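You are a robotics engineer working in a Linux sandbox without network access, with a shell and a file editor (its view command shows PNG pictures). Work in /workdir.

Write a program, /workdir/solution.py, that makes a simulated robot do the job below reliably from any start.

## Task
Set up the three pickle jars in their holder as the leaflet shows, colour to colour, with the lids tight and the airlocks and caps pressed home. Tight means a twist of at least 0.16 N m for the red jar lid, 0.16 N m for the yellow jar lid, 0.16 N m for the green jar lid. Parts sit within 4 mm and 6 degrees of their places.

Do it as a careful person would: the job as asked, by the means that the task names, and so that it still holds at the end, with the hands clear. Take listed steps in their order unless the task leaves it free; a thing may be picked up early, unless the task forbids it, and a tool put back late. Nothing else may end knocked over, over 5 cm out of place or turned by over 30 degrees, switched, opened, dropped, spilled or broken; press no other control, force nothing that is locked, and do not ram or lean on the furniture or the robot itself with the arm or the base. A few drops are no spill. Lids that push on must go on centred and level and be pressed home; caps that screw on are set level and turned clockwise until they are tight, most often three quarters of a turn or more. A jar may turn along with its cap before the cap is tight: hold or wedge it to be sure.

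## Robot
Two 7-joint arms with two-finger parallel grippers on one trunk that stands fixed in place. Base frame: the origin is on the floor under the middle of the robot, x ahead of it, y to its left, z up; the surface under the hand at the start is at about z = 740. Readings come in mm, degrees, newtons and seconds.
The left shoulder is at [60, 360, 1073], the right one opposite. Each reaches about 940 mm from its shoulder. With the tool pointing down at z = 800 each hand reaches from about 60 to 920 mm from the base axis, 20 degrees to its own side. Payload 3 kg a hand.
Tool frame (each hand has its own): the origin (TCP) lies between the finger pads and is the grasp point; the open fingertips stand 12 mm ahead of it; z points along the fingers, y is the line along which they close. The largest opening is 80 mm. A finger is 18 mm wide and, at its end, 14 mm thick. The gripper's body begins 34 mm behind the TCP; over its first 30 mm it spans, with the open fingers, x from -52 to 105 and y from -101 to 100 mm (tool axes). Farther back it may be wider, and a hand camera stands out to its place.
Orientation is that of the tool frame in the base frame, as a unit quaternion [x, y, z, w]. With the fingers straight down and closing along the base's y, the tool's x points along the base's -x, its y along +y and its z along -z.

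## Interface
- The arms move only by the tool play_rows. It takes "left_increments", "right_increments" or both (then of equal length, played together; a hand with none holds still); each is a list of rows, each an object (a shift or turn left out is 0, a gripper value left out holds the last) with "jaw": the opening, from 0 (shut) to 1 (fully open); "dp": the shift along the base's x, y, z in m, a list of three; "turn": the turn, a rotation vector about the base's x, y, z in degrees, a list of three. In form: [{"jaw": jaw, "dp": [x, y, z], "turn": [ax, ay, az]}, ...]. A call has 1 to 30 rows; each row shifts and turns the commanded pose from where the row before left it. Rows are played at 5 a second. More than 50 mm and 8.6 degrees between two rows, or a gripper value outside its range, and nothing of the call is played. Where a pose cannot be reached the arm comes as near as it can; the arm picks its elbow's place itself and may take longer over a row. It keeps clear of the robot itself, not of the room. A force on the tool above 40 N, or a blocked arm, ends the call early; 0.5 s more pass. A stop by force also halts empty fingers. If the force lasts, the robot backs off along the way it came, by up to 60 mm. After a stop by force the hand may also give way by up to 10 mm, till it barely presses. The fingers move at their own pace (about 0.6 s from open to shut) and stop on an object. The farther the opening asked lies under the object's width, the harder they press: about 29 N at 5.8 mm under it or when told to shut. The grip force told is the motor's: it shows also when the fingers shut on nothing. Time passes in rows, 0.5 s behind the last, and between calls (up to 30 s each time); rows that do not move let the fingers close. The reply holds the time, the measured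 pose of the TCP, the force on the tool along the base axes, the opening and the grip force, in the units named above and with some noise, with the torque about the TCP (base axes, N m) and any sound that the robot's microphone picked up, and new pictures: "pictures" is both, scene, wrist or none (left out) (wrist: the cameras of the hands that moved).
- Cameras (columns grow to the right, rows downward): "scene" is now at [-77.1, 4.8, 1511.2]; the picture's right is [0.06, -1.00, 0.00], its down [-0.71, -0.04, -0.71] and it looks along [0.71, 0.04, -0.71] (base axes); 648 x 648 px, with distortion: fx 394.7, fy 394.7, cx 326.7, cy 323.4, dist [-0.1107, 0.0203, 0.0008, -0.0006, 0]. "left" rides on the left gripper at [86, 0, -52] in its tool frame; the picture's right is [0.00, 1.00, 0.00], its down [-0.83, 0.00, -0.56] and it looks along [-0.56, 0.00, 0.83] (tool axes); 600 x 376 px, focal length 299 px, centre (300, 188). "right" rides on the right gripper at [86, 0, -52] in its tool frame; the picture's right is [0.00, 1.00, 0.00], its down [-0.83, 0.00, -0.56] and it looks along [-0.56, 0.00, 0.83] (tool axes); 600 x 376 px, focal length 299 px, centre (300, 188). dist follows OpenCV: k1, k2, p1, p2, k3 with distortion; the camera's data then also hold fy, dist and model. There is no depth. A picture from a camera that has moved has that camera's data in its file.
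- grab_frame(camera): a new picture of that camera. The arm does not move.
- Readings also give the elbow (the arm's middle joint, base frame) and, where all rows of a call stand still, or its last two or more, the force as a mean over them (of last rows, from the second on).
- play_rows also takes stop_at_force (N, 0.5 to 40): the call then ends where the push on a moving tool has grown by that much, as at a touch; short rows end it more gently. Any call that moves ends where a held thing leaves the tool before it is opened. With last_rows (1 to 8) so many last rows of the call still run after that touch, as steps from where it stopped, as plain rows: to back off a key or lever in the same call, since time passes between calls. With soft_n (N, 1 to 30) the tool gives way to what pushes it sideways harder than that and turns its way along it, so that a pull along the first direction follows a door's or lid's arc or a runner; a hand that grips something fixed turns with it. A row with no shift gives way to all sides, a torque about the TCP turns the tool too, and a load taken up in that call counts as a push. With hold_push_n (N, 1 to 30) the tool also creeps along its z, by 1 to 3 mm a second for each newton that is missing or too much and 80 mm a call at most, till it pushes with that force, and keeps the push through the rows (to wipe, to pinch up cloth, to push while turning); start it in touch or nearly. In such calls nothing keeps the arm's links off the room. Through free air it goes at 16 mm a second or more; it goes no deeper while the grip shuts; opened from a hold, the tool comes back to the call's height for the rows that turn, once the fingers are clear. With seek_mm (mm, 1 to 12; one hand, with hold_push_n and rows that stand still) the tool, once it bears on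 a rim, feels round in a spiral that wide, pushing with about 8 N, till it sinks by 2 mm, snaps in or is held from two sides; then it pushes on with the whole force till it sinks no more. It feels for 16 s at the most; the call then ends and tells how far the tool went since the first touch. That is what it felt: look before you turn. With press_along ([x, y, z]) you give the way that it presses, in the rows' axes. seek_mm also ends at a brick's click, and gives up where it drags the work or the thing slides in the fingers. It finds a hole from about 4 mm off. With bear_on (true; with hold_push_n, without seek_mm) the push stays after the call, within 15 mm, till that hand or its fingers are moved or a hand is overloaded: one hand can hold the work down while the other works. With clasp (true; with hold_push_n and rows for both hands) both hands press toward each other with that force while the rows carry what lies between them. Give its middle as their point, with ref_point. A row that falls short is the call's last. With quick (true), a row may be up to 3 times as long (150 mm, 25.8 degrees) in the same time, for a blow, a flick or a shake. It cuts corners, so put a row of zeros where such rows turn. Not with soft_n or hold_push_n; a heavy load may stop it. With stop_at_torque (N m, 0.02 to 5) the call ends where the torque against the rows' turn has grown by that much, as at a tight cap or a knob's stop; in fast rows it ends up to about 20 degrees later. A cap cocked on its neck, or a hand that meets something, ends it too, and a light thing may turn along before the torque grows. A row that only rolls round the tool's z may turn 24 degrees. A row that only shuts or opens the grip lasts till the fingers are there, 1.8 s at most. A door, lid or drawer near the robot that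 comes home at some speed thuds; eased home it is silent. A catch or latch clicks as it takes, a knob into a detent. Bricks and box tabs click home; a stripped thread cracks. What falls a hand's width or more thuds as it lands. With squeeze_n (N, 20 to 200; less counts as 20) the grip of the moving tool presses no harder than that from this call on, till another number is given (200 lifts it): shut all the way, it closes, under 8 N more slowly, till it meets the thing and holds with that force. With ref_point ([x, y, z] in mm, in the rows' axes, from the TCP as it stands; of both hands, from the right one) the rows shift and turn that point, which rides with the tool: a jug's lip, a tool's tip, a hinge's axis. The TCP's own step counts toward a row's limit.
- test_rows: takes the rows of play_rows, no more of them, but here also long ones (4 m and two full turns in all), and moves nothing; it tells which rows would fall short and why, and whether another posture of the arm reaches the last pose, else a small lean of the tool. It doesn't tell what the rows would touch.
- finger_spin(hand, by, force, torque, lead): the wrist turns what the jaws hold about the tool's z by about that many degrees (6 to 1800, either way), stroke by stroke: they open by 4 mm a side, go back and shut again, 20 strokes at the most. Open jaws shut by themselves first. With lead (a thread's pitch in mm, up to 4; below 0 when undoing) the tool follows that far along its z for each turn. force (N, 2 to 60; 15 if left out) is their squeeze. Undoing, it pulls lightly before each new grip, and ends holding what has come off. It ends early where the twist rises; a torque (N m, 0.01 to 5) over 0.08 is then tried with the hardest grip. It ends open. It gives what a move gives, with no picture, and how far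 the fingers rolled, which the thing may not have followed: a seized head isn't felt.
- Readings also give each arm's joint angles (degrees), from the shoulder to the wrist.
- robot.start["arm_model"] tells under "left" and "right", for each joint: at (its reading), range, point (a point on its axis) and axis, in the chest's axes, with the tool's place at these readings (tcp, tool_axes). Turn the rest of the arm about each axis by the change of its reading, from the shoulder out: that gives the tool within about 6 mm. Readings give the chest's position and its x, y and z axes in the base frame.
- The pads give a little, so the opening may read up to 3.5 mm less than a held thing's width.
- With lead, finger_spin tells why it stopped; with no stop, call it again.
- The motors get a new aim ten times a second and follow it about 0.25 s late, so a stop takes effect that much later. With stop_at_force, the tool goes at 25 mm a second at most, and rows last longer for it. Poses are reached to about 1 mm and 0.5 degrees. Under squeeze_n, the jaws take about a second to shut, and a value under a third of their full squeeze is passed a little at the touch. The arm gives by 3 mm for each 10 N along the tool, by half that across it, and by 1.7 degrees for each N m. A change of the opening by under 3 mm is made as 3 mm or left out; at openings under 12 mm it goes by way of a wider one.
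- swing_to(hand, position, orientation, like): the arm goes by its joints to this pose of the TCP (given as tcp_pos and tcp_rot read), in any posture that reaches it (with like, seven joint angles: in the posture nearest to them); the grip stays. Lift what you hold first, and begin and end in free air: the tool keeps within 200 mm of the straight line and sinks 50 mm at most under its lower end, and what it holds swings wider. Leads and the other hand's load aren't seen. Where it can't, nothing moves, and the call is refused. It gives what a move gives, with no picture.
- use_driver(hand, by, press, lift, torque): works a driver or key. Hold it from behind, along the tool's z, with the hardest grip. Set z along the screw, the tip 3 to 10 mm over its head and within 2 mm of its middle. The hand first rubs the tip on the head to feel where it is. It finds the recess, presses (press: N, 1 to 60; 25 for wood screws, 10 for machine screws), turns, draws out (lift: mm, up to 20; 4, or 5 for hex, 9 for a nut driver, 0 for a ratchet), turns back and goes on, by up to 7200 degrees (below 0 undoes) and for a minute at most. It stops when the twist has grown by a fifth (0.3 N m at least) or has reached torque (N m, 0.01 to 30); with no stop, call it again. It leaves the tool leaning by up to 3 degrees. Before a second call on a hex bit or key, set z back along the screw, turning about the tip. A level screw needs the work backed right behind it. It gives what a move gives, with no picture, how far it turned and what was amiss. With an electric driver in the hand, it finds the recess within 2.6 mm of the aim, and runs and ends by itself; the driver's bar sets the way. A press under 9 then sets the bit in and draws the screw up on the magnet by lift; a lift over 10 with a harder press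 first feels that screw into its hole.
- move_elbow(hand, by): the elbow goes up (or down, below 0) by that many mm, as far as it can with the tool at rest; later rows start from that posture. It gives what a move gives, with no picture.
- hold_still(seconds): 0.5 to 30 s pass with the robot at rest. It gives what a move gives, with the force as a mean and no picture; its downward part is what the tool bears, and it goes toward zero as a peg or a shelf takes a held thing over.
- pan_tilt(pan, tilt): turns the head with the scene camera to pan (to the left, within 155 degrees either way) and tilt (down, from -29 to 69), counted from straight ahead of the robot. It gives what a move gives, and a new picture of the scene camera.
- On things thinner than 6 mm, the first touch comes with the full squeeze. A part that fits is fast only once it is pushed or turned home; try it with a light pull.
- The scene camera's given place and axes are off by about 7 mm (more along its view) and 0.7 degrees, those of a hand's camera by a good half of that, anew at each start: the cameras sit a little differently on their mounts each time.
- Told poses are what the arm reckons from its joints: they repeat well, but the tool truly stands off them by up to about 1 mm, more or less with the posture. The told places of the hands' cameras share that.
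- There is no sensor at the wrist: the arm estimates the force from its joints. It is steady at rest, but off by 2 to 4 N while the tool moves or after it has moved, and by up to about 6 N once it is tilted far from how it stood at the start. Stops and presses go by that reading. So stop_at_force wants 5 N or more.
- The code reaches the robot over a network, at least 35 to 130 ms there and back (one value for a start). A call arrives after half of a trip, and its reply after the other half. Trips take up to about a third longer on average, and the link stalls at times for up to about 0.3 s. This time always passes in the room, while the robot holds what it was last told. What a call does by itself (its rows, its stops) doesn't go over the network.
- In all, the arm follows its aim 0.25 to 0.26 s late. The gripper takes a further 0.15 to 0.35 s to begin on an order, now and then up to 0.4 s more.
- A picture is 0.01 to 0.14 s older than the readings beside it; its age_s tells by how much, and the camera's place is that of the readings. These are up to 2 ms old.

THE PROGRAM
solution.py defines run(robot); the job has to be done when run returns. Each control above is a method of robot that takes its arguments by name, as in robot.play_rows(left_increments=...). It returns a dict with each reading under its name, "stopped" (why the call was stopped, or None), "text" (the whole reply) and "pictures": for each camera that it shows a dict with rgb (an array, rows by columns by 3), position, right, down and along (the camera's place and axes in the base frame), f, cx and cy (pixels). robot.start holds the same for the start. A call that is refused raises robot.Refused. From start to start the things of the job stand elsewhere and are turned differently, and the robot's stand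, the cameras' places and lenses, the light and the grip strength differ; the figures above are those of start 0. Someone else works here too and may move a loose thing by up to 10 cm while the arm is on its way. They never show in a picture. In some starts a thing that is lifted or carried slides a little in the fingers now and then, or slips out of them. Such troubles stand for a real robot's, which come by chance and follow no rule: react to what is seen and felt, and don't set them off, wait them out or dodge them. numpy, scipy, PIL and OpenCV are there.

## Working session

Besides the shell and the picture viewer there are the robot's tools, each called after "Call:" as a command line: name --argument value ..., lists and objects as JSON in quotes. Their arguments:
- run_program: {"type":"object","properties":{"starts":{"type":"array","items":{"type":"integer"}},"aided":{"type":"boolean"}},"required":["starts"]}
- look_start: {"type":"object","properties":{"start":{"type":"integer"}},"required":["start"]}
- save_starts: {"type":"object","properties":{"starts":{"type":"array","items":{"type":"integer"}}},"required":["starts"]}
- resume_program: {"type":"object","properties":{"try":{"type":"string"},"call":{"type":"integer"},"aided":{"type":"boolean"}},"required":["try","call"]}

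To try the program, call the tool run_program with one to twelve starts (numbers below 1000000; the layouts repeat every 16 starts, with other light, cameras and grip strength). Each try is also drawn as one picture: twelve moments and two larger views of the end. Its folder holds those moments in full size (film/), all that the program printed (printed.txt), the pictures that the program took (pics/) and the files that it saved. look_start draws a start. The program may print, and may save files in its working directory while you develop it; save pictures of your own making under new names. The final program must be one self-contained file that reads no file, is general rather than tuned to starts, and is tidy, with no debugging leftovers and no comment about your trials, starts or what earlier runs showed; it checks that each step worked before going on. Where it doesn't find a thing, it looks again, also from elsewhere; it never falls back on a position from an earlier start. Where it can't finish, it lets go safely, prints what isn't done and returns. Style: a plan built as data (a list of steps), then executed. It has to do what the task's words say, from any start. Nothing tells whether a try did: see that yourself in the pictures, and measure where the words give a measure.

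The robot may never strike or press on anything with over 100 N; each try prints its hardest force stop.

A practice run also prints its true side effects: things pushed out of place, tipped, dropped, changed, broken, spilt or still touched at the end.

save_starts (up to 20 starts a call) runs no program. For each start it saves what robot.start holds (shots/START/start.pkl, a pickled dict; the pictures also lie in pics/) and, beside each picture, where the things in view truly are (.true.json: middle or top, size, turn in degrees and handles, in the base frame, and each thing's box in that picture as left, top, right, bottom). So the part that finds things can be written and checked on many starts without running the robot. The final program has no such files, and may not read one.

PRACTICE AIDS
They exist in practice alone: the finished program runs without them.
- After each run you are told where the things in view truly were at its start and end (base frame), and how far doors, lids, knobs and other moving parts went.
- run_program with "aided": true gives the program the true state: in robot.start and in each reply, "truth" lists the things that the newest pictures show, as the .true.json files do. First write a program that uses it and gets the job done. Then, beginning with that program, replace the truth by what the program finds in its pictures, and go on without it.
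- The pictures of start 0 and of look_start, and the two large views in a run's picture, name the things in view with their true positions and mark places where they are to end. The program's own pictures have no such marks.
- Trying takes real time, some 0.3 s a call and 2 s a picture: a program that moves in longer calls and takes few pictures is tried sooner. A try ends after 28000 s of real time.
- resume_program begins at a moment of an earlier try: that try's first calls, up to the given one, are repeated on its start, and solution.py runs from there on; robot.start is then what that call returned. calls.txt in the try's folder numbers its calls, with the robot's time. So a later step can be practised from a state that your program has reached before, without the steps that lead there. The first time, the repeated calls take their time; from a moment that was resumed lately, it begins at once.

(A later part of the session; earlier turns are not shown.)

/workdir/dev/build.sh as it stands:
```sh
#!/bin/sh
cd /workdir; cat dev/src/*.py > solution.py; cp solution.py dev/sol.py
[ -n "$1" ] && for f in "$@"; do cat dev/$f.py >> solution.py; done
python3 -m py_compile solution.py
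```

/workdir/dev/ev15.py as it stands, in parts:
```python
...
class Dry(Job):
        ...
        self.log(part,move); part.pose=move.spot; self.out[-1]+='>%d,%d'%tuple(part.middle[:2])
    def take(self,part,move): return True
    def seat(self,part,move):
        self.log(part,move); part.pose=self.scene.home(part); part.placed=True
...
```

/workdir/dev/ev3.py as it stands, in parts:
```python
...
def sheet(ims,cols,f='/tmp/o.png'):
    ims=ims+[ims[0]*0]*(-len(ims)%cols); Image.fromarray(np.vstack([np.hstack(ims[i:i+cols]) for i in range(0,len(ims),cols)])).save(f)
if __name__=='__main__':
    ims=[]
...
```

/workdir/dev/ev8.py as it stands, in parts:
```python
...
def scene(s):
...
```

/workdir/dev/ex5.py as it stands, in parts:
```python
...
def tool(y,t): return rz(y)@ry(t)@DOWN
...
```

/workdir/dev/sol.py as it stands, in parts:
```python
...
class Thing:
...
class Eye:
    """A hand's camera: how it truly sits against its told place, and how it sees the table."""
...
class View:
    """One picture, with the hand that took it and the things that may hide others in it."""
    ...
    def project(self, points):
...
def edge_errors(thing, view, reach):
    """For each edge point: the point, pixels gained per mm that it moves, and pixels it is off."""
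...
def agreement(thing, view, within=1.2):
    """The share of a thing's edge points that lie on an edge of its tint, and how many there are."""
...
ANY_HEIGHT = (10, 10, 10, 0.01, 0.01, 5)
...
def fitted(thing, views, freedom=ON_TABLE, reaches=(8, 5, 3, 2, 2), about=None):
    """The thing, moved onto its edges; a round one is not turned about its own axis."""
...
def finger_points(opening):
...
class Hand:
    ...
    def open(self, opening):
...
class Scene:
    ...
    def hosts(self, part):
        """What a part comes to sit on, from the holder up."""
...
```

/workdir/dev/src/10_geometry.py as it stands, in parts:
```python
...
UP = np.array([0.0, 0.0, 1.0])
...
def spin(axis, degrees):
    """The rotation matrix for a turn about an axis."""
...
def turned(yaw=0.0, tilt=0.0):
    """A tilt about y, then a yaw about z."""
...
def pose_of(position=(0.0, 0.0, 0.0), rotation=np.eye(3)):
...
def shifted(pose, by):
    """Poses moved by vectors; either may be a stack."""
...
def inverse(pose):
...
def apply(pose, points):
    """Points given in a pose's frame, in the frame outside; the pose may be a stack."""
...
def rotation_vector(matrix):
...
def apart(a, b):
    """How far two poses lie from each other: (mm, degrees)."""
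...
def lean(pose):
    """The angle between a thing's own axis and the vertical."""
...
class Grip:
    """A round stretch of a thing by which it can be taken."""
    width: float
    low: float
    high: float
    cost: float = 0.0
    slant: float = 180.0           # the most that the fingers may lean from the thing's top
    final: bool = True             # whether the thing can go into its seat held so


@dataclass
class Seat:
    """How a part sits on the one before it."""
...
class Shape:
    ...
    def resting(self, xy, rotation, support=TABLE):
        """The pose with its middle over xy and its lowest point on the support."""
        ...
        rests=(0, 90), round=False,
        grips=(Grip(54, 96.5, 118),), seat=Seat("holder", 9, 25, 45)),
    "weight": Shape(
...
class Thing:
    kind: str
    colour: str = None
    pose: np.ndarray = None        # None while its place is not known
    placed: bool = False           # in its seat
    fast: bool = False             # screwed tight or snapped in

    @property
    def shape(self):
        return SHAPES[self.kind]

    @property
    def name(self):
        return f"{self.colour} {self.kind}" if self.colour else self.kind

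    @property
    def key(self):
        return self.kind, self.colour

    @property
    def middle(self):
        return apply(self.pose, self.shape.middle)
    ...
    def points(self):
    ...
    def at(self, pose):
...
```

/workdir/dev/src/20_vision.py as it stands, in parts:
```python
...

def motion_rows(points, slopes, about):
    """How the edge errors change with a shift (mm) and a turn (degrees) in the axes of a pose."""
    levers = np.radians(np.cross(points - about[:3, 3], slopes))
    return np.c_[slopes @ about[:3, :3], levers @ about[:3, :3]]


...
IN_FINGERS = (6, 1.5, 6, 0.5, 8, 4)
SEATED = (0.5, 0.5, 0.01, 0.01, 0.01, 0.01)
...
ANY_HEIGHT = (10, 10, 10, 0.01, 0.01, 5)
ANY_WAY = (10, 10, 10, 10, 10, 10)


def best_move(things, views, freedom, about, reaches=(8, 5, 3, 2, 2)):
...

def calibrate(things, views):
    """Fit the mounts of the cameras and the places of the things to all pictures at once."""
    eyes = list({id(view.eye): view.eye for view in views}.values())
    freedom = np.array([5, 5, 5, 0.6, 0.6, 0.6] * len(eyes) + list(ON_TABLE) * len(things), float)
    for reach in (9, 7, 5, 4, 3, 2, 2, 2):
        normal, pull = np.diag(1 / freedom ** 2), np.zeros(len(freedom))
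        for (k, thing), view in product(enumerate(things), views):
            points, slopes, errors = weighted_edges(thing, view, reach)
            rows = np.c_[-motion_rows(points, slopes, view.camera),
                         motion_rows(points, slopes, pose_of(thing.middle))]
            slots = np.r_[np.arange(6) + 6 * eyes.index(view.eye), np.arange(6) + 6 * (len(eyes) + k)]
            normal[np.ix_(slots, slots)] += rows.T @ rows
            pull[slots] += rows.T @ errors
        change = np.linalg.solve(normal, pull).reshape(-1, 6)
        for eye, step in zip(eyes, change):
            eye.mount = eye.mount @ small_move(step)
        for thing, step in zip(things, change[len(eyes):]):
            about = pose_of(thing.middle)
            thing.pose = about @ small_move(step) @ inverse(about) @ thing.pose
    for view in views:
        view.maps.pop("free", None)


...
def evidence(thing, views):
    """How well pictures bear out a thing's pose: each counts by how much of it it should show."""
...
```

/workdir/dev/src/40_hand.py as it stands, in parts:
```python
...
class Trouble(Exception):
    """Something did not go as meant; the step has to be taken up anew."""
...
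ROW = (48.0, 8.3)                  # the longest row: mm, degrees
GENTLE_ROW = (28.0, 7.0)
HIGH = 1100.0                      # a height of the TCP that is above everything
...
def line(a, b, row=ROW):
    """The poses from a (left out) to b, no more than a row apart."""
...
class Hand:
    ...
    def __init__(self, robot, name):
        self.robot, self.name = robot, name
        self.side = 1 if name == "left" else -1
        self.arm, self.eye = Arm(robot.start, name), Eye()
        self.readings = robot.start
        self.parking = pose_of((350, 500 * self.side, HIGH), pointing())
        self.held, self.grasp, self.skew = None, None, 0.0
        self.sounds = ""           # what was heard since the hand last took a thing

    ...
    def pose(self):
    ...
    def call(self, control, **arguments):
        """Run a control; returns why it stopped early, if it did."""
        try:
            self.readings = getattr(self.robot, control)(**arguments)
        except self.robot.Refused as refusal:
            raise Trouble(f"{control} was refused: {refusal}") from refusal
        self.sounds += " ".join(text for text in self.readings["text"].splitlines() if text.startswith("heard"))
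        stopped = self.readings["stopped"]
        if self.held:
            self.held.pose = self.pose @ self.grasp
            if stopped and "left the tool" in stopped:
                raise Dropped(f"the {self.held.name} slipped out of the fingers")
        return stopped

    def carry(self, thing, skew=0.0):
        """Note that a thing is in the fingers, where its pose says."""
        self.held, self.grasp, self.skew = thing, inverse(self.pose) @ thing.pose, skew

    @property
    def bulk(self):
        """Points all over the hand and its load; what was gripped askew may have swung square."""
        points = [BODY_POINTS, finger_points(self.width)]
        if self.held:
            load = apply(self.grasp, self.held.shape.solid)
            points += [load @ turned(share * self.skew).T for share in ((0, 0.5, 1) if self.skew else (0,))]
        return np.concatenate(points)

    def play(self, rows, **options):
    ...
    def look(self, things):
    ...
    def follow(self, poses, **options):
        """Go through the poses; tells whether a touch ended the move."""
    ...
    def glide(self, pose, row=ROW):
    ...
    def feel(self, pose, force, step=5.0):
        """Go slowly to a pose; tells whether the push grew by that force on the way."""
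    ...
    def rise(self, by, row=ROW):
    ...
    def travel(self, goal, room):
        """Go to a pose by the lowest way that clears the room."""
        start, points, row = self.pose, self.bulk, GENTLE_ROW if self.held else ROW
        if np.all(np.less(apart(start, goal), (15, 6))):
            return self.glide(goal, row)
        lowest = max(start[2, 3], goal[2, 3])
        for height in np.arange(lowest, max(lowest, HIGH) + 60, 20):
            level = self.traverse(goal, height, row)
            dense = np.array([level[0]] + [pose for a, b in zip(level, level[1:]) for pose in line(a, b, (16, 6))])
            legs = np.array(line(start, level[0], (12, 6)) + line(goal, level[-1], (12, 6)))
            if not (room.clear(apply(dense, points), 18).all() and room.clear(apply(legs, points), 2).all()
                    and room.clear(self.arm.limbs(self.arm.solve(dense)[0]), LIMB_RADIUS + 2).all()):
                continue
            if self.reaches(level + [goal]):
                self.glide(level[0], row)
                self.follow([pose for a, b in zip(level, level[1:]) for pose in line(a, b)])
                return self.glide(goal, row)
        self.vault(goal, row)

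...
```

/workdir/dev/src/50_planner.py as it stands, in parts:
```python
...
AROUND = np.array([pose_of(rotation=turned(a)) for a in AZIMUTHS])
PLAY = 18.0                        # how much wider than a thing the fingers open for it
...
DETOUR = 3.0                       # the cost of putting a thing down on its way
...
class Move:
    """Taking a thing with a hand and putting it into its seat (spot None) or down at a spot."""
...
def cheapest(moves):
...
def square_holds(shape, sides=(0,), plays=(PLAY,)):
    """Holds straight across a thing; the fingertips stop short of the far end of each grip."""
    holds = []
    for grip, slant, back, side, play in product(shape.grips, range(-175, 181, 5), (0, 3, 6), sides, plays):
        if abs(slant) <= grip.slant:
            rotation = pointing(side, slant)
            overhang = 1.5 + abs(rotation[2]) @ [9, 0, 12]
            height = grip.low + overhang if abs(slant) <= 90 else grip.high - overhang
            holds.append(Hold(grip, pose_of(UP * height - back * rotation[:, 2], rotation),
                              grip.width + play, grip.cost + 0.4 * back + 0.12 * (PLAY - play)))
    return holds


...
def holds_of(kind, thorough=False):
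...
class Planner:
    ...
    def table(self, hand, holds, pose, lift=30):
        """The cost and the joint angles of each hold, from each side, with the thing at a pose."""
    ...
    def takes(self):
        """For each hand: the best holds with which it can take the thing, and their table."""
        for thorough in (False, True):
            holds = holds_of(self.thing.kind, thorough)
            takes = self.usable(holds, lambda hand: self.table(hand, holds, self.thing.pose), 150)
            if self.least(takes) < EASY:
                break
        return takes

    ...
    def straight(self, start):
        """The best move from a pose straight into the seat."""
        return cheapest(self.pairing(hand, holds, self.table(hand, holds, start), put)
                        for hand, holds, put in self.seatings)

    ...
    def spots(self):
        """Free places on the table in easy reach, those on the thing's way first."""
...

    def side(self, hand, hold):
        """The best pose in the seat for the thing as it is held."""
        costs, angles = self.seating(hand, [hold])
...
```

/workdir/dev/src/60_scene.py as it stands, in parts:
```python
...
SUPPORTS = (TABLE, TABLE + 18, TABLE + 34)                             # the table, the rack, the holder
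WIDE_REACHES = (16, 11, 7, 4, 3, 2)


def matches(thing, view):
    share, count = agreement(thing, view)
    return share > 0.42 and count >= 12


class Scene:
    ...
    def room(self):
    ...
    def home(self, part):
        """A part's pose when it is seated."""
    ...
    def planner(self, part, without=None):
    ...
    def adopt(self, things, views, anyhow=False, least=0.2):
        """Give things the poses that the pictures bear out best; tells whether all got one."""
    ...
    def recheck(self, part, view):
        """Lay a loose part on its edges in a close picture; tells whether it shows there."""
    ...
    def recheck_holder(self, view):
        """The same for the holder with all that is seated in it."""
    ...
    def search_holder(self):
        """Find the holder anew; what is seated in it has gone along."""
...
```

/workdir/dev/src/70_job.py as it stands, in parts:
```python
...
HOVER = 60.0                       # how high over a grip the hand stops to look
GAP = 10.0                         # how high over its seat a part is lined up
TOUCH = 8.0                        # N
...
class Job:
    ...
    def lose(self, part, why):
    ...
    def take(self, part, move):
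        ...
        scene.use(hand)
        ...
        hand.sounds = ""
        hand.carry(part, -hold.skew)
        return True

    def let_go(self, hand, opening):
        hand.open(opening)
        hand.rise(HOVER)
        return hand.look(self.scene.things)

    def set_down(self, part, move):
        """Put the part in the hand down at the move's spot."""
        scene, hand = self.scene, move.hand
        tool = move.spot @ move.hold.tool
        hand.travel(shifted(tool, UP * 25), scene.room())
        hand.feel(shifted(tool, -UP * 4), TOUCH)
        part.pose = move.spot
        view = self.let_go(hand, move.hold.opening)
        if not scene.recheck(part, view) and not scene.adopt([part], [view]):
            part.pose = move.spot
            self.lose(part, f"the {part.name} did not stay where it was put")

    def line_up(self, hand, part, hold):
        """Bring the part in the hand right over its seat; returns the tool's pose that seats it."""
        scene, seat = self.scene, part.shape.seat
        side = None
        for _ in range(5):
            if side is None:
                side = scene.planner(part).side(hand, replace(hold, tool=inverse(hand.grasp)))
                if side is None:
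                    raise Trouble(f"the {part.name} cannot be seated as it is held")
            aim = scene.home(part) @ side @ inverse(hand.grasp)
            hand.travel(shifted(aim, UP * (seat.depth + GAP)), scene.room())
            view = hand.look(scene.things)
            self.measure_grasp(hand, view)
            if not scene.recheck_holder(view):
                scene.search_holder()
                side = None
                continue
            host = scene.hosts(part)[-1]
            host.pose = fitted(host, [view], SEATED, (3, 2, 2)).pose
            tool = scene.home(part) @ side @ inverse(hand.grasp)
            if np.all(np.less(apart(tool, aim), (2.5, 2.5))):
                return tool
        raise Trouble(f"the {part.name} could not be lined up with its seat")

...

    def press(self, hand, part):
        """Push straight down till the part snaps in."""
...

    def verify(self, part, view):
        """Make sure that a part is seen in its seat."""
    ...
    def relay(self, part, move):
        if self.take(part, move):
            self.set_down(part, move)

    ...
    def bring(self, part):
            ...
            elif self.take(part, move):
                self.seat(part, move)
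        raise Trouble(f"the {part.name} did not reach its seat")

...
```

```bash
cd /workdir && cat > dev/h_log.py <<'EOF'


# ======== development logging (not part of the final program)
import pickle,time,traceback
LOG=[]; STATE={'t':0,'n':0}
def say(*a): print('%6.1f #%d'%(STATE['t'],STATE['n']),*a,flush=True)
def f3(v): return '(%s)'%','.join('%.1f'%x for x in v)
def err(t,view):
    if t.pose is None: return 'none'
    c=[x for x in getattr(view,'truth',None) or [] if x['name'].split()[-1]==t.kind and (t.kind in('weight','holder') or x['name'].startswith(t.colour))]
    s='%s ag %.2f/%d'%(t.name,*agreement(t,view))
    if not c: return s+' at '+f3(t.middle)
    x=min(c,key=lambda x:np.linalg.norm(t.middle-x['centre']))
    return s+' err %s lean %.1f/%s'%(f3(t.middle-x['centre']),lean(t.pose),x.get('tilt'))
def wrap(cls,name,after=None,before=None):
    old=getattr(cls,name)
    def new(self,*a,**k):
        if before: before(self,*a,**k)
        r=old(self,*a,**k)
        if after: after(self,r,*a,**k)
        return r
    setattr(cls,name,new)
class Spy:
    def __init__(s,robot): s.r=robot; s.start=robot.start; s.Refused=robot.Refused
    def __getattr__(s,n):
        def f(**k):
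            STATE['n']+=1; r=getattr(s.r,n)(**k); STATE['t']=r.get('t',STATE['t']); STATE['truth']=r.get('truth')
            h=[l for l in r['text'].splitlines() if l.startswith('heard')]
            if h: say('   ',h)
            if n=='finger_spin' or 'seek_mm' in k: say('   ',n,[l for l in r['text'].splitlines() if not l.startswith(('left_','right_','chest','head ','t:','truth'))][:5],r[k.get('hand') and k['hand']+'_tcp_pos' or [x for x in k if 'incr' in x][0].split('_')[0]+'_tcp_pos'])
            elif r.get('stopped') and 'as was asked' not in r['stopped']: say('    STOP',n,r['stopped'][:150])
            return r
        return f
def _look(h,v,*a):
    v.truth=STATE.get('truth'); v.tag=[f.name for f in traceback.extract_stack()[-6:-2]]
    LOG.append(dict(n=STATE['n'],rgb=v.rgb,told=v.told,tool=v.tool,opening=v.opening,focal=v.focal,centre=v.centre,hand=h.name,truth=v.truth,tag=v.tag,held=h.held and h.held.key,things={t.key:(t.pose,t.placed) for t in v.things}))
wrap(Hand,'look',_look)
wrap(Hand,'vault',before=lambda h,*a:say('   VAULT',h.name))
wrap(Hand,'feel',lambda h,r,p,f,*a:say('    feel',f,'touch' if r else 'free',f3((h.pose-p)[:3,3]),'F',h.readings[h.name+'_ft_force']))
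wrap(Hand,'shut',lambda h,r:say('    shut',h.width,h.readings[h.name+'_gripper_force']))
wrap(Scene,'recheck',lambda S,r,p,v:say('   recheck',r,err(p,v)))
wrap(Scene,'recheck_holder',lambda S,r,v:say('   holder',r,err(S.holder,v)))
wrap(Scene,'search',lambda S,r,t,*a:say('   found',t.name,f3(t.middle),'lean %.0f'%lean(t.pose)),lambda S,t,*a:say('   SEARCH',t.name))
wrap(Job,'take',before=lambda J,p,m:say('  take',p.name,f3(p.middle),m.hand.name,'slant %.0f skew %d cost %.1f'%(m.hold.slant,m.hold.skew,m.cost),'' if m.spot is None else 'to '+f3(m.spot[:3,3])))
def _mg(J,r,h,v):
    d=inverse(STATE['g'])@h.grasp; say('   grasp',err(h.held,v),'change',f3((h.grasp-STATE['g'])[:3,3]),f3(rotation_vector(h.grasp[:3,:3]@STATE['g'][:3,:3].T))); STATE['v']=v
wrap(Job,'measure_grasp',_mg,lambda J,h,v:STATE.update(g=h.grasp))
wrap(Job,'line_up',lambda J,r,h,p,*a:say('   lined',err(J.scene.hosts(p)[-1],STATE['v']),'off',f3((r-h.pose)[:2,3])))
wrap(Job,'verify',before=lambda J,p,v:say('   verify',err(p,v),'->',err(fitted(p,[v],ANY_HEIGHT,(6,4,3,2)),v),'fast',p.fast))
wrap(Job,'attempt',before=lambda J,s:say('STEP',s.words))
wrap(Job,'__init__',lambda J,r,robot:STATE.update(job=J))
_run=run
def run(robot):
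    t=time.process_time()
    try: _run(Spy(robot))
    except BaseException: print(traceback.format_exc())
    J=STATE['job']
    pickle.dump(dict(views=LOG,eyes={h.name:(h.eye.mount,h.eye.table) for h in J.scene.hands}),open('log.pkl','wb'))
    print('cpu %.0f'%(time.process_time()-t),'views',len(LOG),'calls',STATE['n'],'t',STATE['t'])
EOF
dev/build.sh h_log
```

```text
(no output)
```

Call:
run_program --starts '[5]' --aided true

```text
start 5: the program ran to its end; ended at 232 s after 168 calls; force stops 0; side effects: pickle jar red is still touched; picture: runs/013_start5/film.png
truly, at the start (base frame, mm): oak jar holder middle [690.0, 70.0, 757.0], turned -90.0 degrees; red label jar middle [515.0, 127.0, 799.0], turned 164.0 degrees; glass weight middle [591.0, 343.0, 753.0], turned -51.0 degrees; yellow label jar middle [944.0, 412.0, 799.0], turned -80.0 degrees; glass weight middle [672.0, 387.0, 753.0], turned 144.0 degrees; green label jar middle [775.0, 287.0, 799.0], turned -147.0 degrees; glass weight middle [812.0, 114.0, 753.0], turned 164.0 degrees; red jar lid middle [464.0, -139.0, 750.0], turned -56.0 degrees; red airlock middle [555.0, -22.0, 756.0], turned 125.0 degrees; red airlock cap middle [648.0, 261.0, 746.0], turned -164.0 degrees; yellow jar lid middle [596.0, -149.0, 750.0], turned 87.0 degrees; yellow airlock middle [783.0, -380.0, 756.0], turned -87.0 degrees; yellow airlock cap middle [715.0, -362.0, 746.0], turned 101.0 degrees; green jar lid middle [658.0, -244.0, 750.0], turned -110.0 degrees; green airlock middle [561.0, -255.0, 756.0], turned -115.0 degrees; green airlock cap middle [628.0, -383.0, 746.0], turned 57.0 degrees
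truly, at the end (base frame, mm): oak jar holder middle [690.0, 70.0, 757.0], turned -90.0 degrees; red label jar middle [737.0, 165.0, 864.0], turned 84.0 degrees; glass weight middle [591.0, 343.0, 753.0], turned -51.0 degrees; yellow label jar middle [691.0, 69.0, 808.0], turned -90.0 degrees; green label jar middle [775.0, 287.0, 799.0], turned -147.0 degrees; glass weight middle [812.0, 114.0, 753.0], turned 164.0 degrees; red jar lid middle [464.0, -139.0, 750.0], turned -56.0 degrees; red airlock middle [555.0, -22.0, 756.0], turned 125.0 degrees; red airlock cap middle [648.0, 261.0, 746.0], turned -164.0 degrees; yellow jar lid middle [596.0, -149.0, 750.0], turned 87.0 degrees; yellow airlock middle [783.0, -380.0, 756.0], turned -87.0 degrees; yellow airlock cap middle [715.0, -362.0, 746.0], turned 101.0 degrees; green jar lid middle [658.0, -244.0, 750.0], turned -110.0 degrees; green airlock middle [561.0, -255.0, 756.0], turned -115.0 degrees; green airlock cap middle [628.0, -383.0, 746.0], turned 57.0 degrees; pickle leaflet middle [970.0, 129.0, 873.0], turned -91.0 degrees
99 STEP stand the yellow jar in its pocket
 110.3 #99   take yellow jar (944.2,411.0,799.0) left slant 30 skew 0 cost 5.2 
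 137.6 #104    recheck True yellow jar ag 0.92/63 err (0.7,-0.9,0.0) lean 0.0/0
 141.3 #106     feel 8.0 free (0.2,-0.3,0.1) F [-0.3, 1.4, 0.6]
 141.3 #107    recheck True yellow jar ag 0.93/120 err (0.5,-0.7,0.0) lean 0.0/0
 143.2 #108     shut 51.4 40.1
 151.7 #113    grasp yellow jar ag 1.00/120 err (-0.5,-0.5,0.5) lean 0.4/0 change (0.6,-0.2,-0.3) (-0.1,0.6,-0.8)
 151.7 #113    holder True holder ag 0.94/163 err (-0.2,-1.4,-0.0) lean 0.0/0
 151.7 #113    lined holder ag 0.94/163 err (-0.2,-1.4,-0.0) lean 0.0/0 off (-1.1,-0.9)
 156.1 #115     feel 8.0 touch (1.0,-0.6,3.0) F [-0.2, 1.2, -1.3]
 158.3 #118    verify yellow jar ag 0.26/61 err (-1.2,-0.4,-0.0) lean 0.0/0 -> yellow jar ag 1.00/64 err (-1.0,-0.2,1.7) lean 0.0/0 fast False
 158.3 #118 STEP stand the red jar in its pocket
 158.3 #118   take red jar (514.7,126.2,799.0) left slant 0 skew 0 cost 0.5 
 162.7 #122    recheck True red jar ag 0.94/86 err (-0.3,-0.9,-0.0) lean 0.0/0
 166.2 #124     feel 8.0 free (-0.2,0.6,0.0) F [-0.4, -0.4, 0.8]
 166.2 #125    recheck True red jar ag 0.97/120 err (-0.4,-0.8,-0.0) lean 0.0/0
 168.1 #126     shut 51.8 40.0
 171.9 #129     STOP play_rows stopped in row 5 (left hand): the held thing left the tool; the commanded pose is now the measured one
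stand the red jar in its pocket: the red jar slipped out of the fingers
 171.9 #129    SEARCH red jar
 211.5 #154    found red jar (563.7,238.6,769.0) lean 90
 211.5 #154   take red jar (563.7,238.6,769.0) left slant 40 skew 0 cost 6.9 
 217.4 #159    recheck True red jar ag 1.00/120 err (-1.1,-1.4,0.0) lean 90.0/90
 220.9 #161     feel 8.0 free (-0.6,0.0,0.1) F [-2.2, 2.4, -0.9]
 220.9 #162    recheck True red jar ag 0.99/120 err (-1.1,-1.3,0.0) lean 90.0/90
 222.8 #163     shut 51.8 39.7
stand the red jar in its pocket: the red jar does not show in the fingers as it was taken
Traceback (most recent call last):
  File "solution.py", line 1738, in run
    try: _run(Spy(robot))
         ~~~~^^^^^^^^^^^^
  File "solution.py", line 1680, in run
    while undone and job.attempt(undone[0]):
                     ~~~~~~~~~~~^^^^^^^^^^^
  File "solution.py", line 1702, in new
    r=old(self,*a,**k)
  File "solution.py", line 1637, in attempt
    self.recover()
    ~~~~~~~~~~~~^^
  File "solution.py", line 1628, in recover
    raise SystemExit("holding")
SystemExit: holding

cpu 31 views 34 calls 168 t 232.1
```

View /workdir/runs/013_start5/film.png

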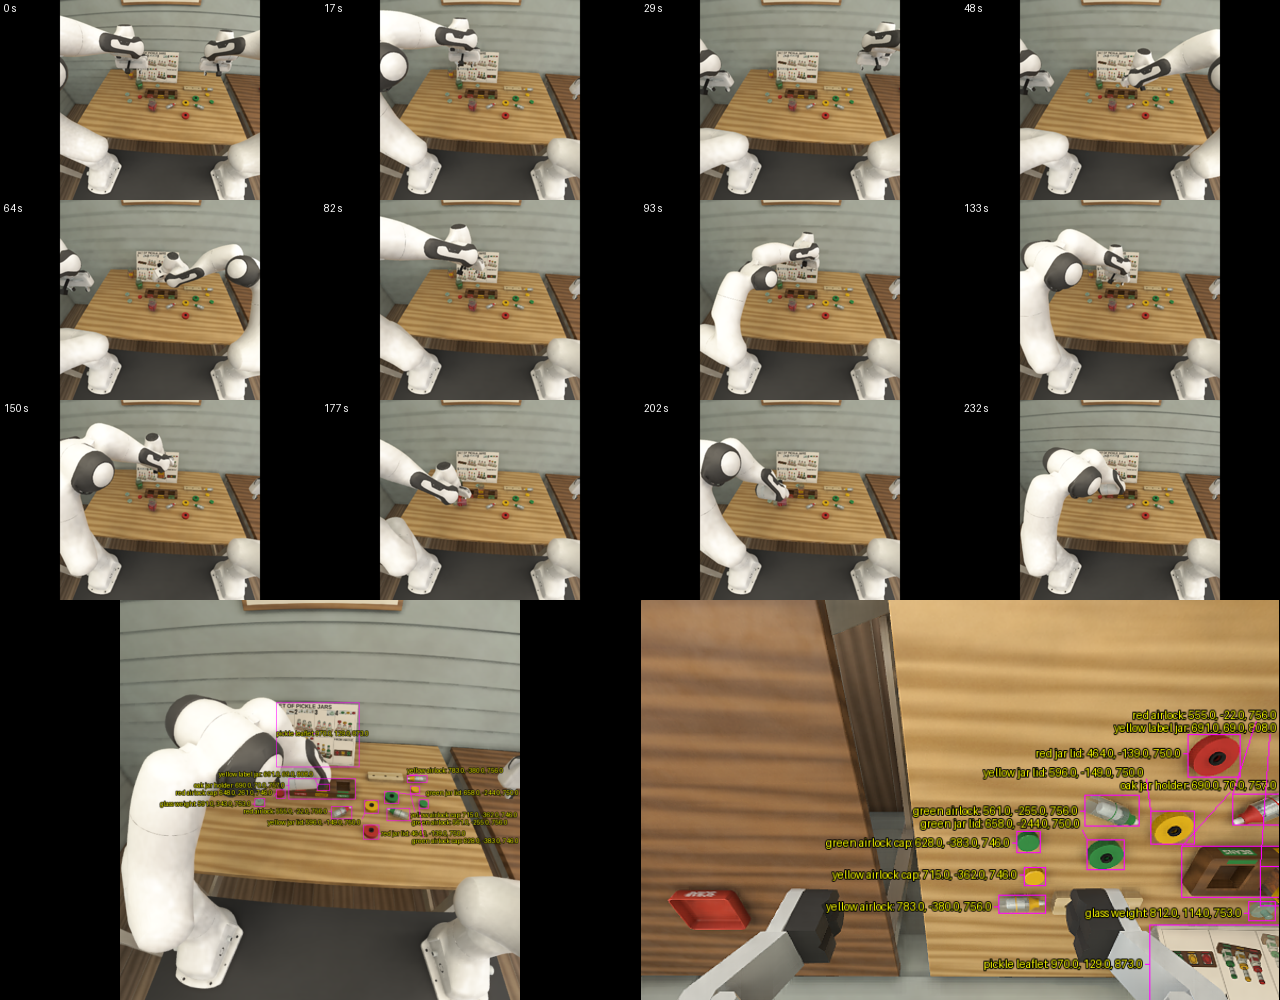

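```bash
cd /workdir && head -12 runs/013_start5/printed.txt; sed -n 118,170p runs/013_start5/calls.txt | cut -c1-200; ls runs/013_start5/pics | tail -20
```

```text
   0.0 #0 STEP find the things
 110.3 #99 STEP fetch forward what the jars would hem in
 110.3 #99 STEP stand the yellow jar in its pocket
 110.3 #99   take yellow jar (944.2,411.0,799.0) left slant 30 skew 0 cost 5.2 
 137.6 #104    recheck True yellow jar ag 0.92/63 err (0.7,-0.9,0.0) lean 0.0/0
 141.3 #106     feel 8.0 free (0.2,-0.3,0.1) F [-0.3, 1.4, 0.6]
 141.3 #107    recheck True yellow jar ag 0.93/120 err (0.5,-0.7,0.0) lean 0.0/0
 143.2 #108     shut 51.4 40.1
 151.7 #113    grasp yellow jar ag 1.00/120 err (-0.5,-0.5,0.5) lean 0.4/0 change (0.6,-0.2,-0.3) (-0.1,0.6,-0.8)
 151.7 #113    holder True holder ag 0.94/163 err (-0.2,-1.4,-0.0) lean 0.0/0
 151.7 #113    lined holder ag 0.94/163 err (-0.2,-1.4,-0.0) lean 0.0/0 off (-1.1,-0.9)
 156.1 #115     feel 8.0 touch (1.0,-0.6,3.0) F [-0.2, 1.2, -1.3]
118 158.4 s grab_frame
119 159.6 s test_rows
120 161.8 s play_rows
121 162.7 s play_rows
122 162.8 s grab_frame
123 163.6 s play_rows
124 166.2 s play_rows
125 166.3 s grab_frame
126 168.1 s play_rows
127 168.3 s test_rows
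128 170.2 s play_rows
129 171.9 s play_rows
130 173.5 s play_rows
131 173.7 s test_rows
132 174.5 s play_rows
133 177.4 s play_rows
134 177.6 s grab_frame
135 177.8 s test_rows
136 178.8 s play_rows
137 184.7 s play_rows
138 185.5 s play_rows
139 185.6 s grab_frame
140 186.3 s test_rows
141 192.2 s play_rows
142 193.6 s play_rows
143 193.7 s grab_frame
144 193.8 s test_rows
145 194.7 s play_rows
146 200.4 s play_rows
147 201.2 s play_rows
148 201.3 s grab_frame
149 201.6 s test_rows
150 202.4 s play_rows
151 209.1 s play_rows
152 210.7 s play_rows
153 211.5 s play_rows
154 211.6 s grab_frame
155 213.9 s play_rows
156 214.0 s test_rows
157 216.4 s play_rows
158 217.4 s play_rows
159 217.5 s grab_frame
160 218.3 s play_rows
161 220.9 s play_rows
162 221.0 s grab_frame
163 222.8 s play_rows
164 223.0 s test_rows
165 225.0 s play_rows
166 231.3 s play_rows
167 232.1 s play_rows
168 232.2 s grab_frame
143_left.json
143_left.png
146_left.json
146_left.png
157_left.json
157_left.png
162_left.json
162_left.png
167_left.json
167_left.png
172_left.json
172_left.png
179_left.json
179_left.png
185_left.json
185_left.png
188_left.json
188_left.png
195_left.json
195_left.png
```

```bash
cd /workdir && cat dev/mont.py; cat > dev/lg.py <<'EOF'
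# load the views of a logged try
from sol import *
import pickle,glob,sys
from ev3 import crop,sheet
def load(run):
    f=glob.glob(f'/workdir/runs/{run}*/log.pkl')[0]; D=pickle.load(open(f,'rb')); eyes={}
    for h,(m,t) in D['eyes'].items(): eyes[h]=Eye(); eyes[h].mount=m; eyes[h].table=t
    V=[]
    for d in D['views']:
        M=d['told']; T=[Thing(k,c,p,pl) for (k,c),(p,pl) in d['things'].items()]
        v=View(dict(rgb=d['rgb'],right=M[:3,0],down=M[:3,1],along=M[:3,2],position=M[:3,3],f=d['focal'],cx=d['centre'][0],cy=d['centre'][1]),eyes[d['hand']],d['tool'],d['opening'],T)
        v.n=d['n']; v.truth=d['truth']; v.tag=d['tag']; v.held=d['held']; v.T={t.key:t for t in T}; v.hand=d['hand']; V.append(v)
    return V
def show(v,things=(),k=1.0):
    im=v.rgb.copy()
    for t in things:
        if t.pose is None: continue
        P,_,e=edge_errors(t,v,2)
        for p,x in zip(v.project(P),e): cv2.circle(im,tuple(int(round(z)) for z in p),1,(0,0,255) if abs(x)<1.2 else (255,0,255),-1)
    im=cv2.resize(im[::-1,::-1],None,fx=k,fy=k,interpolation=cv2.INTER_AREA); cv2.putText(im,'#%d %s'%(v.n,v.tag[-1]),(4,14),0,.5,(255,255,255),1); return im
if __name__=='__main__':
    V=load(sys.argv[1]); ns=[int(x) for x in sys.argv[2:]]
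    sheet([show(v,[v.T[v.held]] if v.held else []) for v in V if v.n in ns],min(3,len(ns)))
EOF
python3 dev/lg.py 013_start5 113 118 125 159 162 168; python3 - <<'EOF'
import sys; sys.path.insert(0,'/workdir/dev')
from lg import *
V=load('013_start5'); print([t for t in V[-1].truth if 'red label' in t['name']]); print(V[-1].tool.round(2))
EOF
```

```text
import sys
from PIL import Image
# usage: mont.py out cols scale rot files...
out,cols,sc,rot=sys.argv[1],int(sys.argv[2]),float(sys.argv[3]),int(sys.argv[4])
ims=[Image.open(f).convert('RGB').rotate(rot) for f in sys.argv[5:]]
ims=[i.resize((int(i.width*sc),int(i.height*sc)),Image.LANCZOS) for i in ims]
w=max(i.width for i in ims);h=max(i.height for i in ims)
W=Image.new('RGB',(w*cols,h*((len(ims)+cols-1)//cols)))
for k,i in enumerate(ims): W.paste(i,((k%cols)*w,(k//cols)*h))
W.save(out)
[{'name': 'red label jar', 'centre': [737.0, 166.0, 864.0], 'size': [58.0, 58.0, 118.0], 'yaw': 84.0, 'tilt': 60, 'foot_top_z': [805.0, 923.0]}]
[[-7.700e-01 -0.000e+00  6.400e-01  6.910e+02]
 [ 0.000e+00  1.000e+00  0.000e+00  1.642e+02]
 [-6.400e-01  0.000e+00 -7.700e-01  8.973e+02]
 [ 0.000e+00  0.000e+00  0.000e+00  1.000e+00]]
```

View /tmp/o.png

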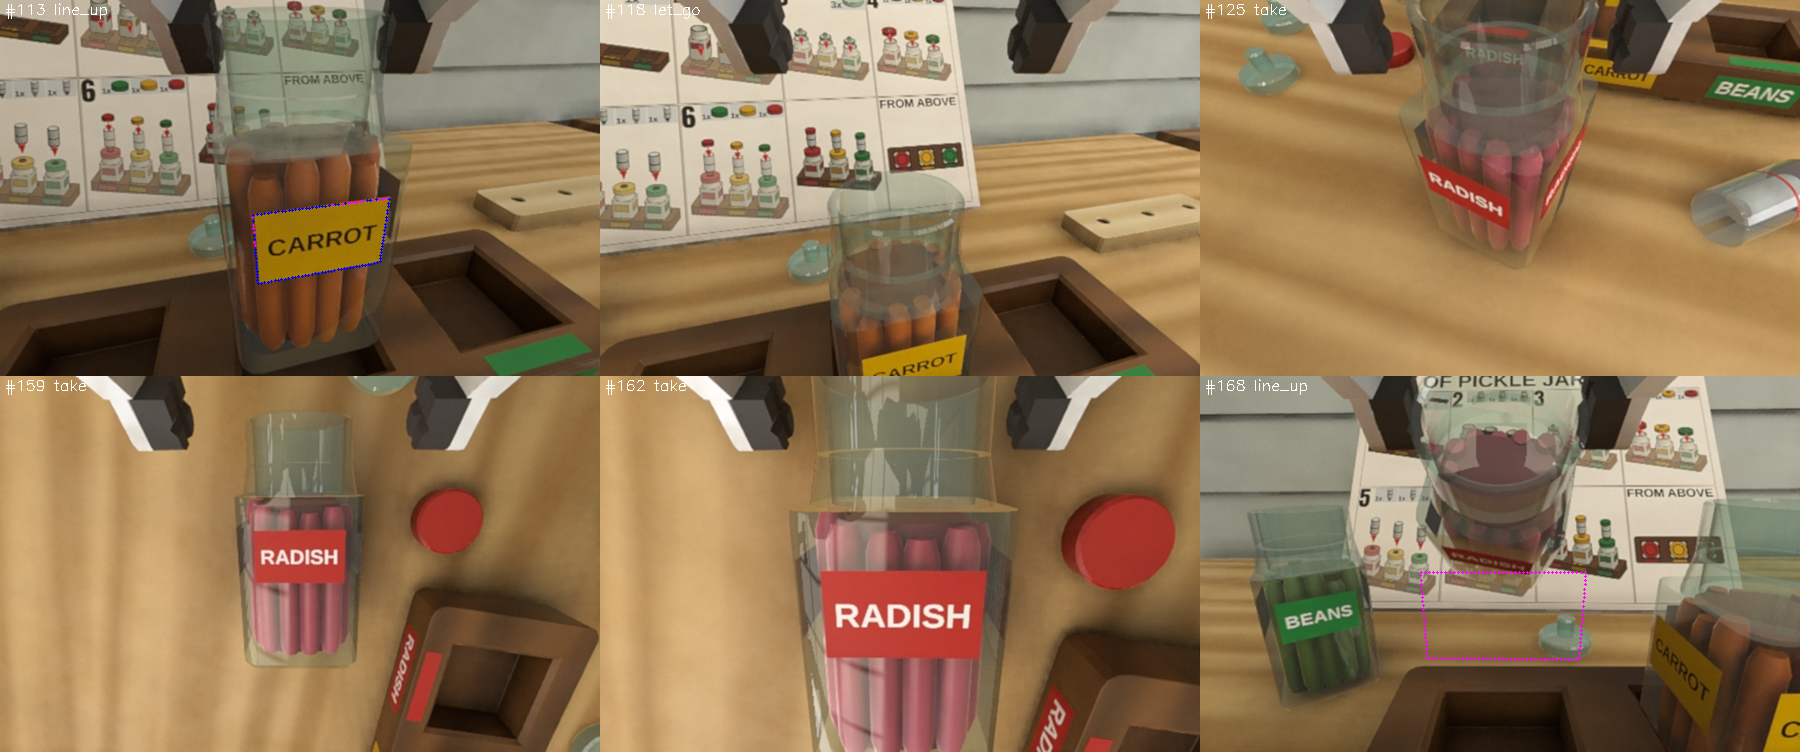

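```bash
cd /workdir && python3 - <<'EOF'
def sub(p,*pairs):
    p='/workdir/dev/src/'+p; s=open(p).read()
    for a,b in pairs:
        assert s.count(a)==1,(p,a,s.count(a)); s=s.replace(a,b)
    open(p,'w').write(s)
open('/workdir/dev/ed.py','w').write('''def sub(p,*pairs):
    p='/workdir/dev/src/'+p if '/' not in p else p; s=open(p).read()
    for a,b in pairs:
        assert s.count(a)==1,(p,a,s.count(a)); s=s.replace(a,b)
    open(p,'w').write(s)
def swap(p,start,end,new):
    p='/workdir/dev/src/'+p if '/' not in p else p; s=open(p).read()
    assert s.count(start)==1,(start,s.count(start)); a=s.index(start); b=s.index(end,a+1) if end else len(s)
    open(p,'w').write(s[:a]+new+s[b:])
''')
sub('10_geometry.py',
('''    """A round stretch of a thing by which it can be taken."""''','''    """A stretch of a thing by which it can be taken."""'''),
('''    final: bool = True             # whether the thing can go into its seat held so
''','''    final: bool = True             # whether the thing can go into its seat held so
    leans: tuple = (0, 180)        # how the thing may lie to be taken so
    backs: tuple = (0, 3, 6)       # how far the TCP may stop short of the thing's axis
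'''),
('''grips=(Grip(54, 96.5, 118),), seat=Seat("holder", 9, 25, 45)),''','''grips=(Grip(54, 96.5, 118, leans=(0, 30)),
               Grip(58, 28, 83, final=False, leans=(30, 180), backs=(15, 18, 21))),
        seat=Seat("holder", 9, 25, 45)),'''))
sub('50_planner.py',
('''    for grip, slant, back, side, play in product(shape.grips, range(-175, 181, 5), (0, 3, 6), sides, plays):
        if abs(slant) <= grip.slant:
''','''    for grip, slant, side, play in product(shape.grips, range(-175, 181, 5), sides, plays):
        for back in grip.backs if abs(slant) <= grip.slant else ():
'''),
('grip.cost + 0.4 * back + 0.12 * (PLAY - play)))','grip.cost + 0.4 * (back - grip.backs[0]) + 0.12 * (PLAY - play)))'),
('''    @property
    def slant(self):
        return 180 - lean(self.tool)
''','''    @property
    def slant(self):
        return 180 - lean(self.tool)

    def suits(self, pose):
        return self.grip.leans[0] <= lean(pose) <= self.grip.leans[1]
'''),
('''            holds = holds_of(self.thing.kind, thorough)
''','''            holds = [hold for hold in holds_of(self.thing.kind, thorough) if hold.suits(self.thing.pose)]
'''),
('''                        for hand, holds, put in self.seatings)''','''                        for hand, holds, put in self.seatings if holds[0].suits(start))'''),
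('''    def side(self, hand, hold):''','''    def put_away(self, hand, hold):
        """The best move that puts the thing down as it is held."""
        moves = []
        for (later, rest), xy in product(enumerate(self.thing.shape.rests), self.spots()[:4]):
            for yaw in range(0, 360, 45) if rest % 180 else (0,):
                spot = self.thing.shape.resting(xy, turned(yaw, rest))
                costs = self.table(hand, [hold], spot)[0][0]
                moves.append(Move(costs.min() + DETOUR * later, hand, hold, spot @ AROUND[np.argmin(costs)]))
        return cheapest(moves)

    def side(self, hand, hold):'''))
sub('40_hand.py',
('''GENTLE_ROW = (28.0, 7.0)''','''GENTLE_ROW = (24.0, 7.0)'''),
('''            if stopped and "left the tool" in stopped:''','''            if self.width < 4 or "left the tool" in (stopped or ""):'''),
('''        self.held, self.grasp, self.skew = None, None, 0.0
''','''        self.held, self.hold, self.grasp = None, None, None            # what it holds, and how
'''),
('''    def carry(self, thing, skew=0.0):
        """Note that a thing is in the fingers, where its pose says."""
        self.held, self.grasp, self.skew = thing, inverse(self.pose) @ thing.pose, skew
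''','''    def carry(self, thing, hold):
        """Note that a thing is in the fingers, where its pose says."""
        self.held, self.grasp = thing, inverse(self.pose) @ thing.pose
        self.hold = replace(hold, tool=inverse(self.grasp))
'''),
('''            points += [load @ turned(share * self.skew).T for share in ((0, 0.5, 1) if self.skew else (0,))]''',
'''            upright = self.hold.tool[:3, :3].T @ self.hold.swivel
            points += [load @ spin(upright, swing).T for swing in {0, self.hold.skew / 2, self.hold.skew}]'''),
('''self.follow([pose for a, b in zip(level, level[1:]) for pose in line(a, b)])''','''self.follow([pose for a, b in zip(level, level[1:]) for pose in line(a, b, row)])'''))
EOF
grep -n "swivel" dev/src/*.py
```

```text
dev/src/40_hand.py:85:            upright = self.hold.tool[:3, :3].T @ self.hold.swivel
```

```bash
cd /workdir && python3 - <<'EOF'
import sys; sys.path.insert(0,'dev')
from ed import *
sub('40_hand.py',('''            upright = self.hold.tool[:3, :3].T @ self.hold.swivel
            points += [load @ spin(upright, swing).T for swing in {0, self.hold.skew / 2, self.hold.skew}]''',
'''            points.append(load)
            if self.hold.skew:
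                about = np.cross(self.grasp[:3, 2], self.grasp[:3, 2] * [1, 0, 1])
                points += [load @ spin(about, share * abs(self.hold.skew)).T for share in (0.5, 1)]'''))
swap('70_job.py','    def let_go(self','    def press(self','''    def let_go(self, hand, opening):
        hand.open(opening)
        hand.rise(HOVER)
        return hand.look(self.scene.things)

    def set_down(self, hand, spot):
        """Put the part in the hand down on the table."""
        scene, part, tool = self.scene, hand.held, spot @ hand.hold.tool
        hand.travel(shifted(tool, UP * 30), scene.room())
        hand.feel(shifted(tool, -UP * 6), TOUCH)
        part.pose = spot
        view = self.let_go(hand, hand.hold.opening)
        if not scene.recheck(part, view) and not scene.adopt([part], [view]):
            part.pose = spot
            self.lose(part, f"the {part.name} did not stay as it was put down")

    def line_up(self, hand):
        """Bring the part in the hand right over its seat; returns the tool's pose that seats it."""
        scene, part, side = self.scene, hand.held, None
        for _ in range(5):
            if side is None:
                side = scene.planner(part).side(hand, hand.hold)
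                if side is None:
                    raise Trouble(f"the {part.name} cannot be seated as it is held")
            aim = scene.home(part) @ side @ hand.hold.tool
            hand.travel(shifted(aim, UP * (part.shape.seat.depth + GAP)), scene.room())
            view = hand.look(scene.things)
            found = in_fingers(part, view)
            if not matches(found, view):
                raise Trouble(f"the {part.name} does not show in the fingers as it should")
            part.pose = found.pose
            hand.carry(part, hand.hold)
            if not scene.recheck_holder(view):
                scene.search_holder()
                side = None
                continue
            host = scene.hosts(part)[-1]
            host.pose = fitted(host, [view], SEATED, (3, 2, 2)).pose
            tool = scene.home(part) @ side @ hand.hold.tool
            if np.all(np.less(apart(tool, aim), (2.5, 2.5))):
                return tool
            if np.any(np.greater(apart(tool, aim), (8, 8))):
                side = None
        raise Trouble(f"the {part.name} could not be lined up with its seat")

    def lower(self, hand, tool):
        """Lower the part in the hand into its seat; tells whether it went in."""
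        part = hand.held
        seat = part.shape.seat
        hand.glide(shifted(tool, UP * (seat.depth + 3)))
        if part.kind == "weight":
            tips = apply(tool, finger_points(hand.width))[:, 2].min()
            tool = shifted(tool, UP * (self.scene.hosts(part)[-1].points[:, 2].max() + 1 - tips))
            hand.feel(tool, TOUCH, 3)
        else:
            hand.feel(shifted(tool, -UP * 3), TOUCH, 3)
        if hand.pose[2, 3] > tool[2, 3] + seat.proud:
            hand.play([{}] * 2, hold_push_n=TOUCH, seek_mm=4, press_along=[0, 0, -1])
        return hand.pose[2, 3] <= tool[2, 3] + seat.proud

    def seat(self, hand):
        """Put the part in the hand into its seat, pressing it home if it snaps in."""
        part = hand.held
        for _ in range(3):
            tool = self.line_up(hand)
            if self.lower(hand, tool):
                break
            hand.rise(tool[2, 3] + part.shape.seat.depth + GAP - hand.pose[2, 3], GENTLE_ROW)
        else:
            raise Trouble(f"the {part.name} does not go into its seat")
        if part.kind in ("airlock", "cap"):
            self.press(hand, part)
        part.pose, part.placed = tool @ hand.grasp, True
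        self.verify(part, self.let_go(hand, hand.hold.opening))

''')
sub('70_job.py',('hand.carry(part, -hold.skew)','hand.carry(part, hold)'),
('self.set_down(part, move)','self.set_down(move.hand, move.spot)'),('self.seat(part, move)','self.seat(move.hand)'),
('''                raise SystemExit("holding")
''','''                move = self.scene.planner(hand.held).put_away(hand, hand.hold)
                if np.isinf(move.cost):
                    raise Trouble(f"there is no place to put the {hand.held.name} down")
                self.set_down(hand, move.spot)
'''))
sub('60_scene.py',('''WIDE_REACHES = (16, 11, 7, 4, 3, 2)


def matches(thing, view):
    share, count = agreement(thing, view)
    return share > 0.42 and count >= 12
''',''))
sub('20_vision.py',('''ANY_WAY = (10, 10, 10, 10, 10, 10)
''','''ANY_WAY = (10, 10, 10, 10, 10, 10)
WIDE_REACHES = (16, 11, 7, 4, 3, 2)
'''),('''def motion_rows(''','''def matches(thing, view, least=0.42):
    share, count = agreement(thing, view)
    return share > least and count >= 12


def motion_rows('''),('''def calibrate(''','''def in_fingers(thing, view):
    """A held thing as it sits in the fingers, in which it may have slid or swung."""
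    def fit(x=0, z=0, swing=0):
        move = view.tool @ pose_of((x, 0, z), turned(0, swing)) @ inverse(view.tool)
        return fitted(thing.at(move @ thing.pose), [view], IN_FINGERS, WIDE_REACHES, view.tool)

    found = fit()
    if matches(found, view, 0.6):
        return found
    others = [fit(x, z, swing) for x, z in ((0, 0), (-7, 0), (7, 0), (0, 7)) for swing in (0, -15, 15, -30, 30)]
    return max([found] + others, key=lambda other: evidence(other, [view]))


def calibrate('''))
s=open('dev/h_log.py').read()
a=s.index('def _mg'); b=s.index("wrap(Job,'line_up'")
s=s[:a]+'''_if=in_fingers
def in_fingers(t,v):
    r=_if(t,v); a,b=inverse(v.tool)@t.pose,inverse(v.tool)@r.pose; STATE['v']=v
    say('   grasp',err(r,v),'change',f3(apply(b,t.shape.middle)-apply(a,t.shape.middle)),f3(rotation_vector(b[:3,:3]@a[:3,:3].T))); return r
'''+s[b:].replace("lambda J,r,h,p,*a:say('   lined',err(J.scene.hosts(p)[-1]","lambda J,r,h:say('   lined',err(J.scene.hosts(h.held)[-1]")
open('dev/h_log.py','w').write(s)
EOF
sed -i 's/def seat(self,part,move):/def seat(self,hand):\n        part,move=self.last/; s/def take(self,part,move): return True/def take(self,part,move): self.last=part,move; return True/' dev/ev15.py
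dev/build.sh h_log
```

```text
(no output)
```

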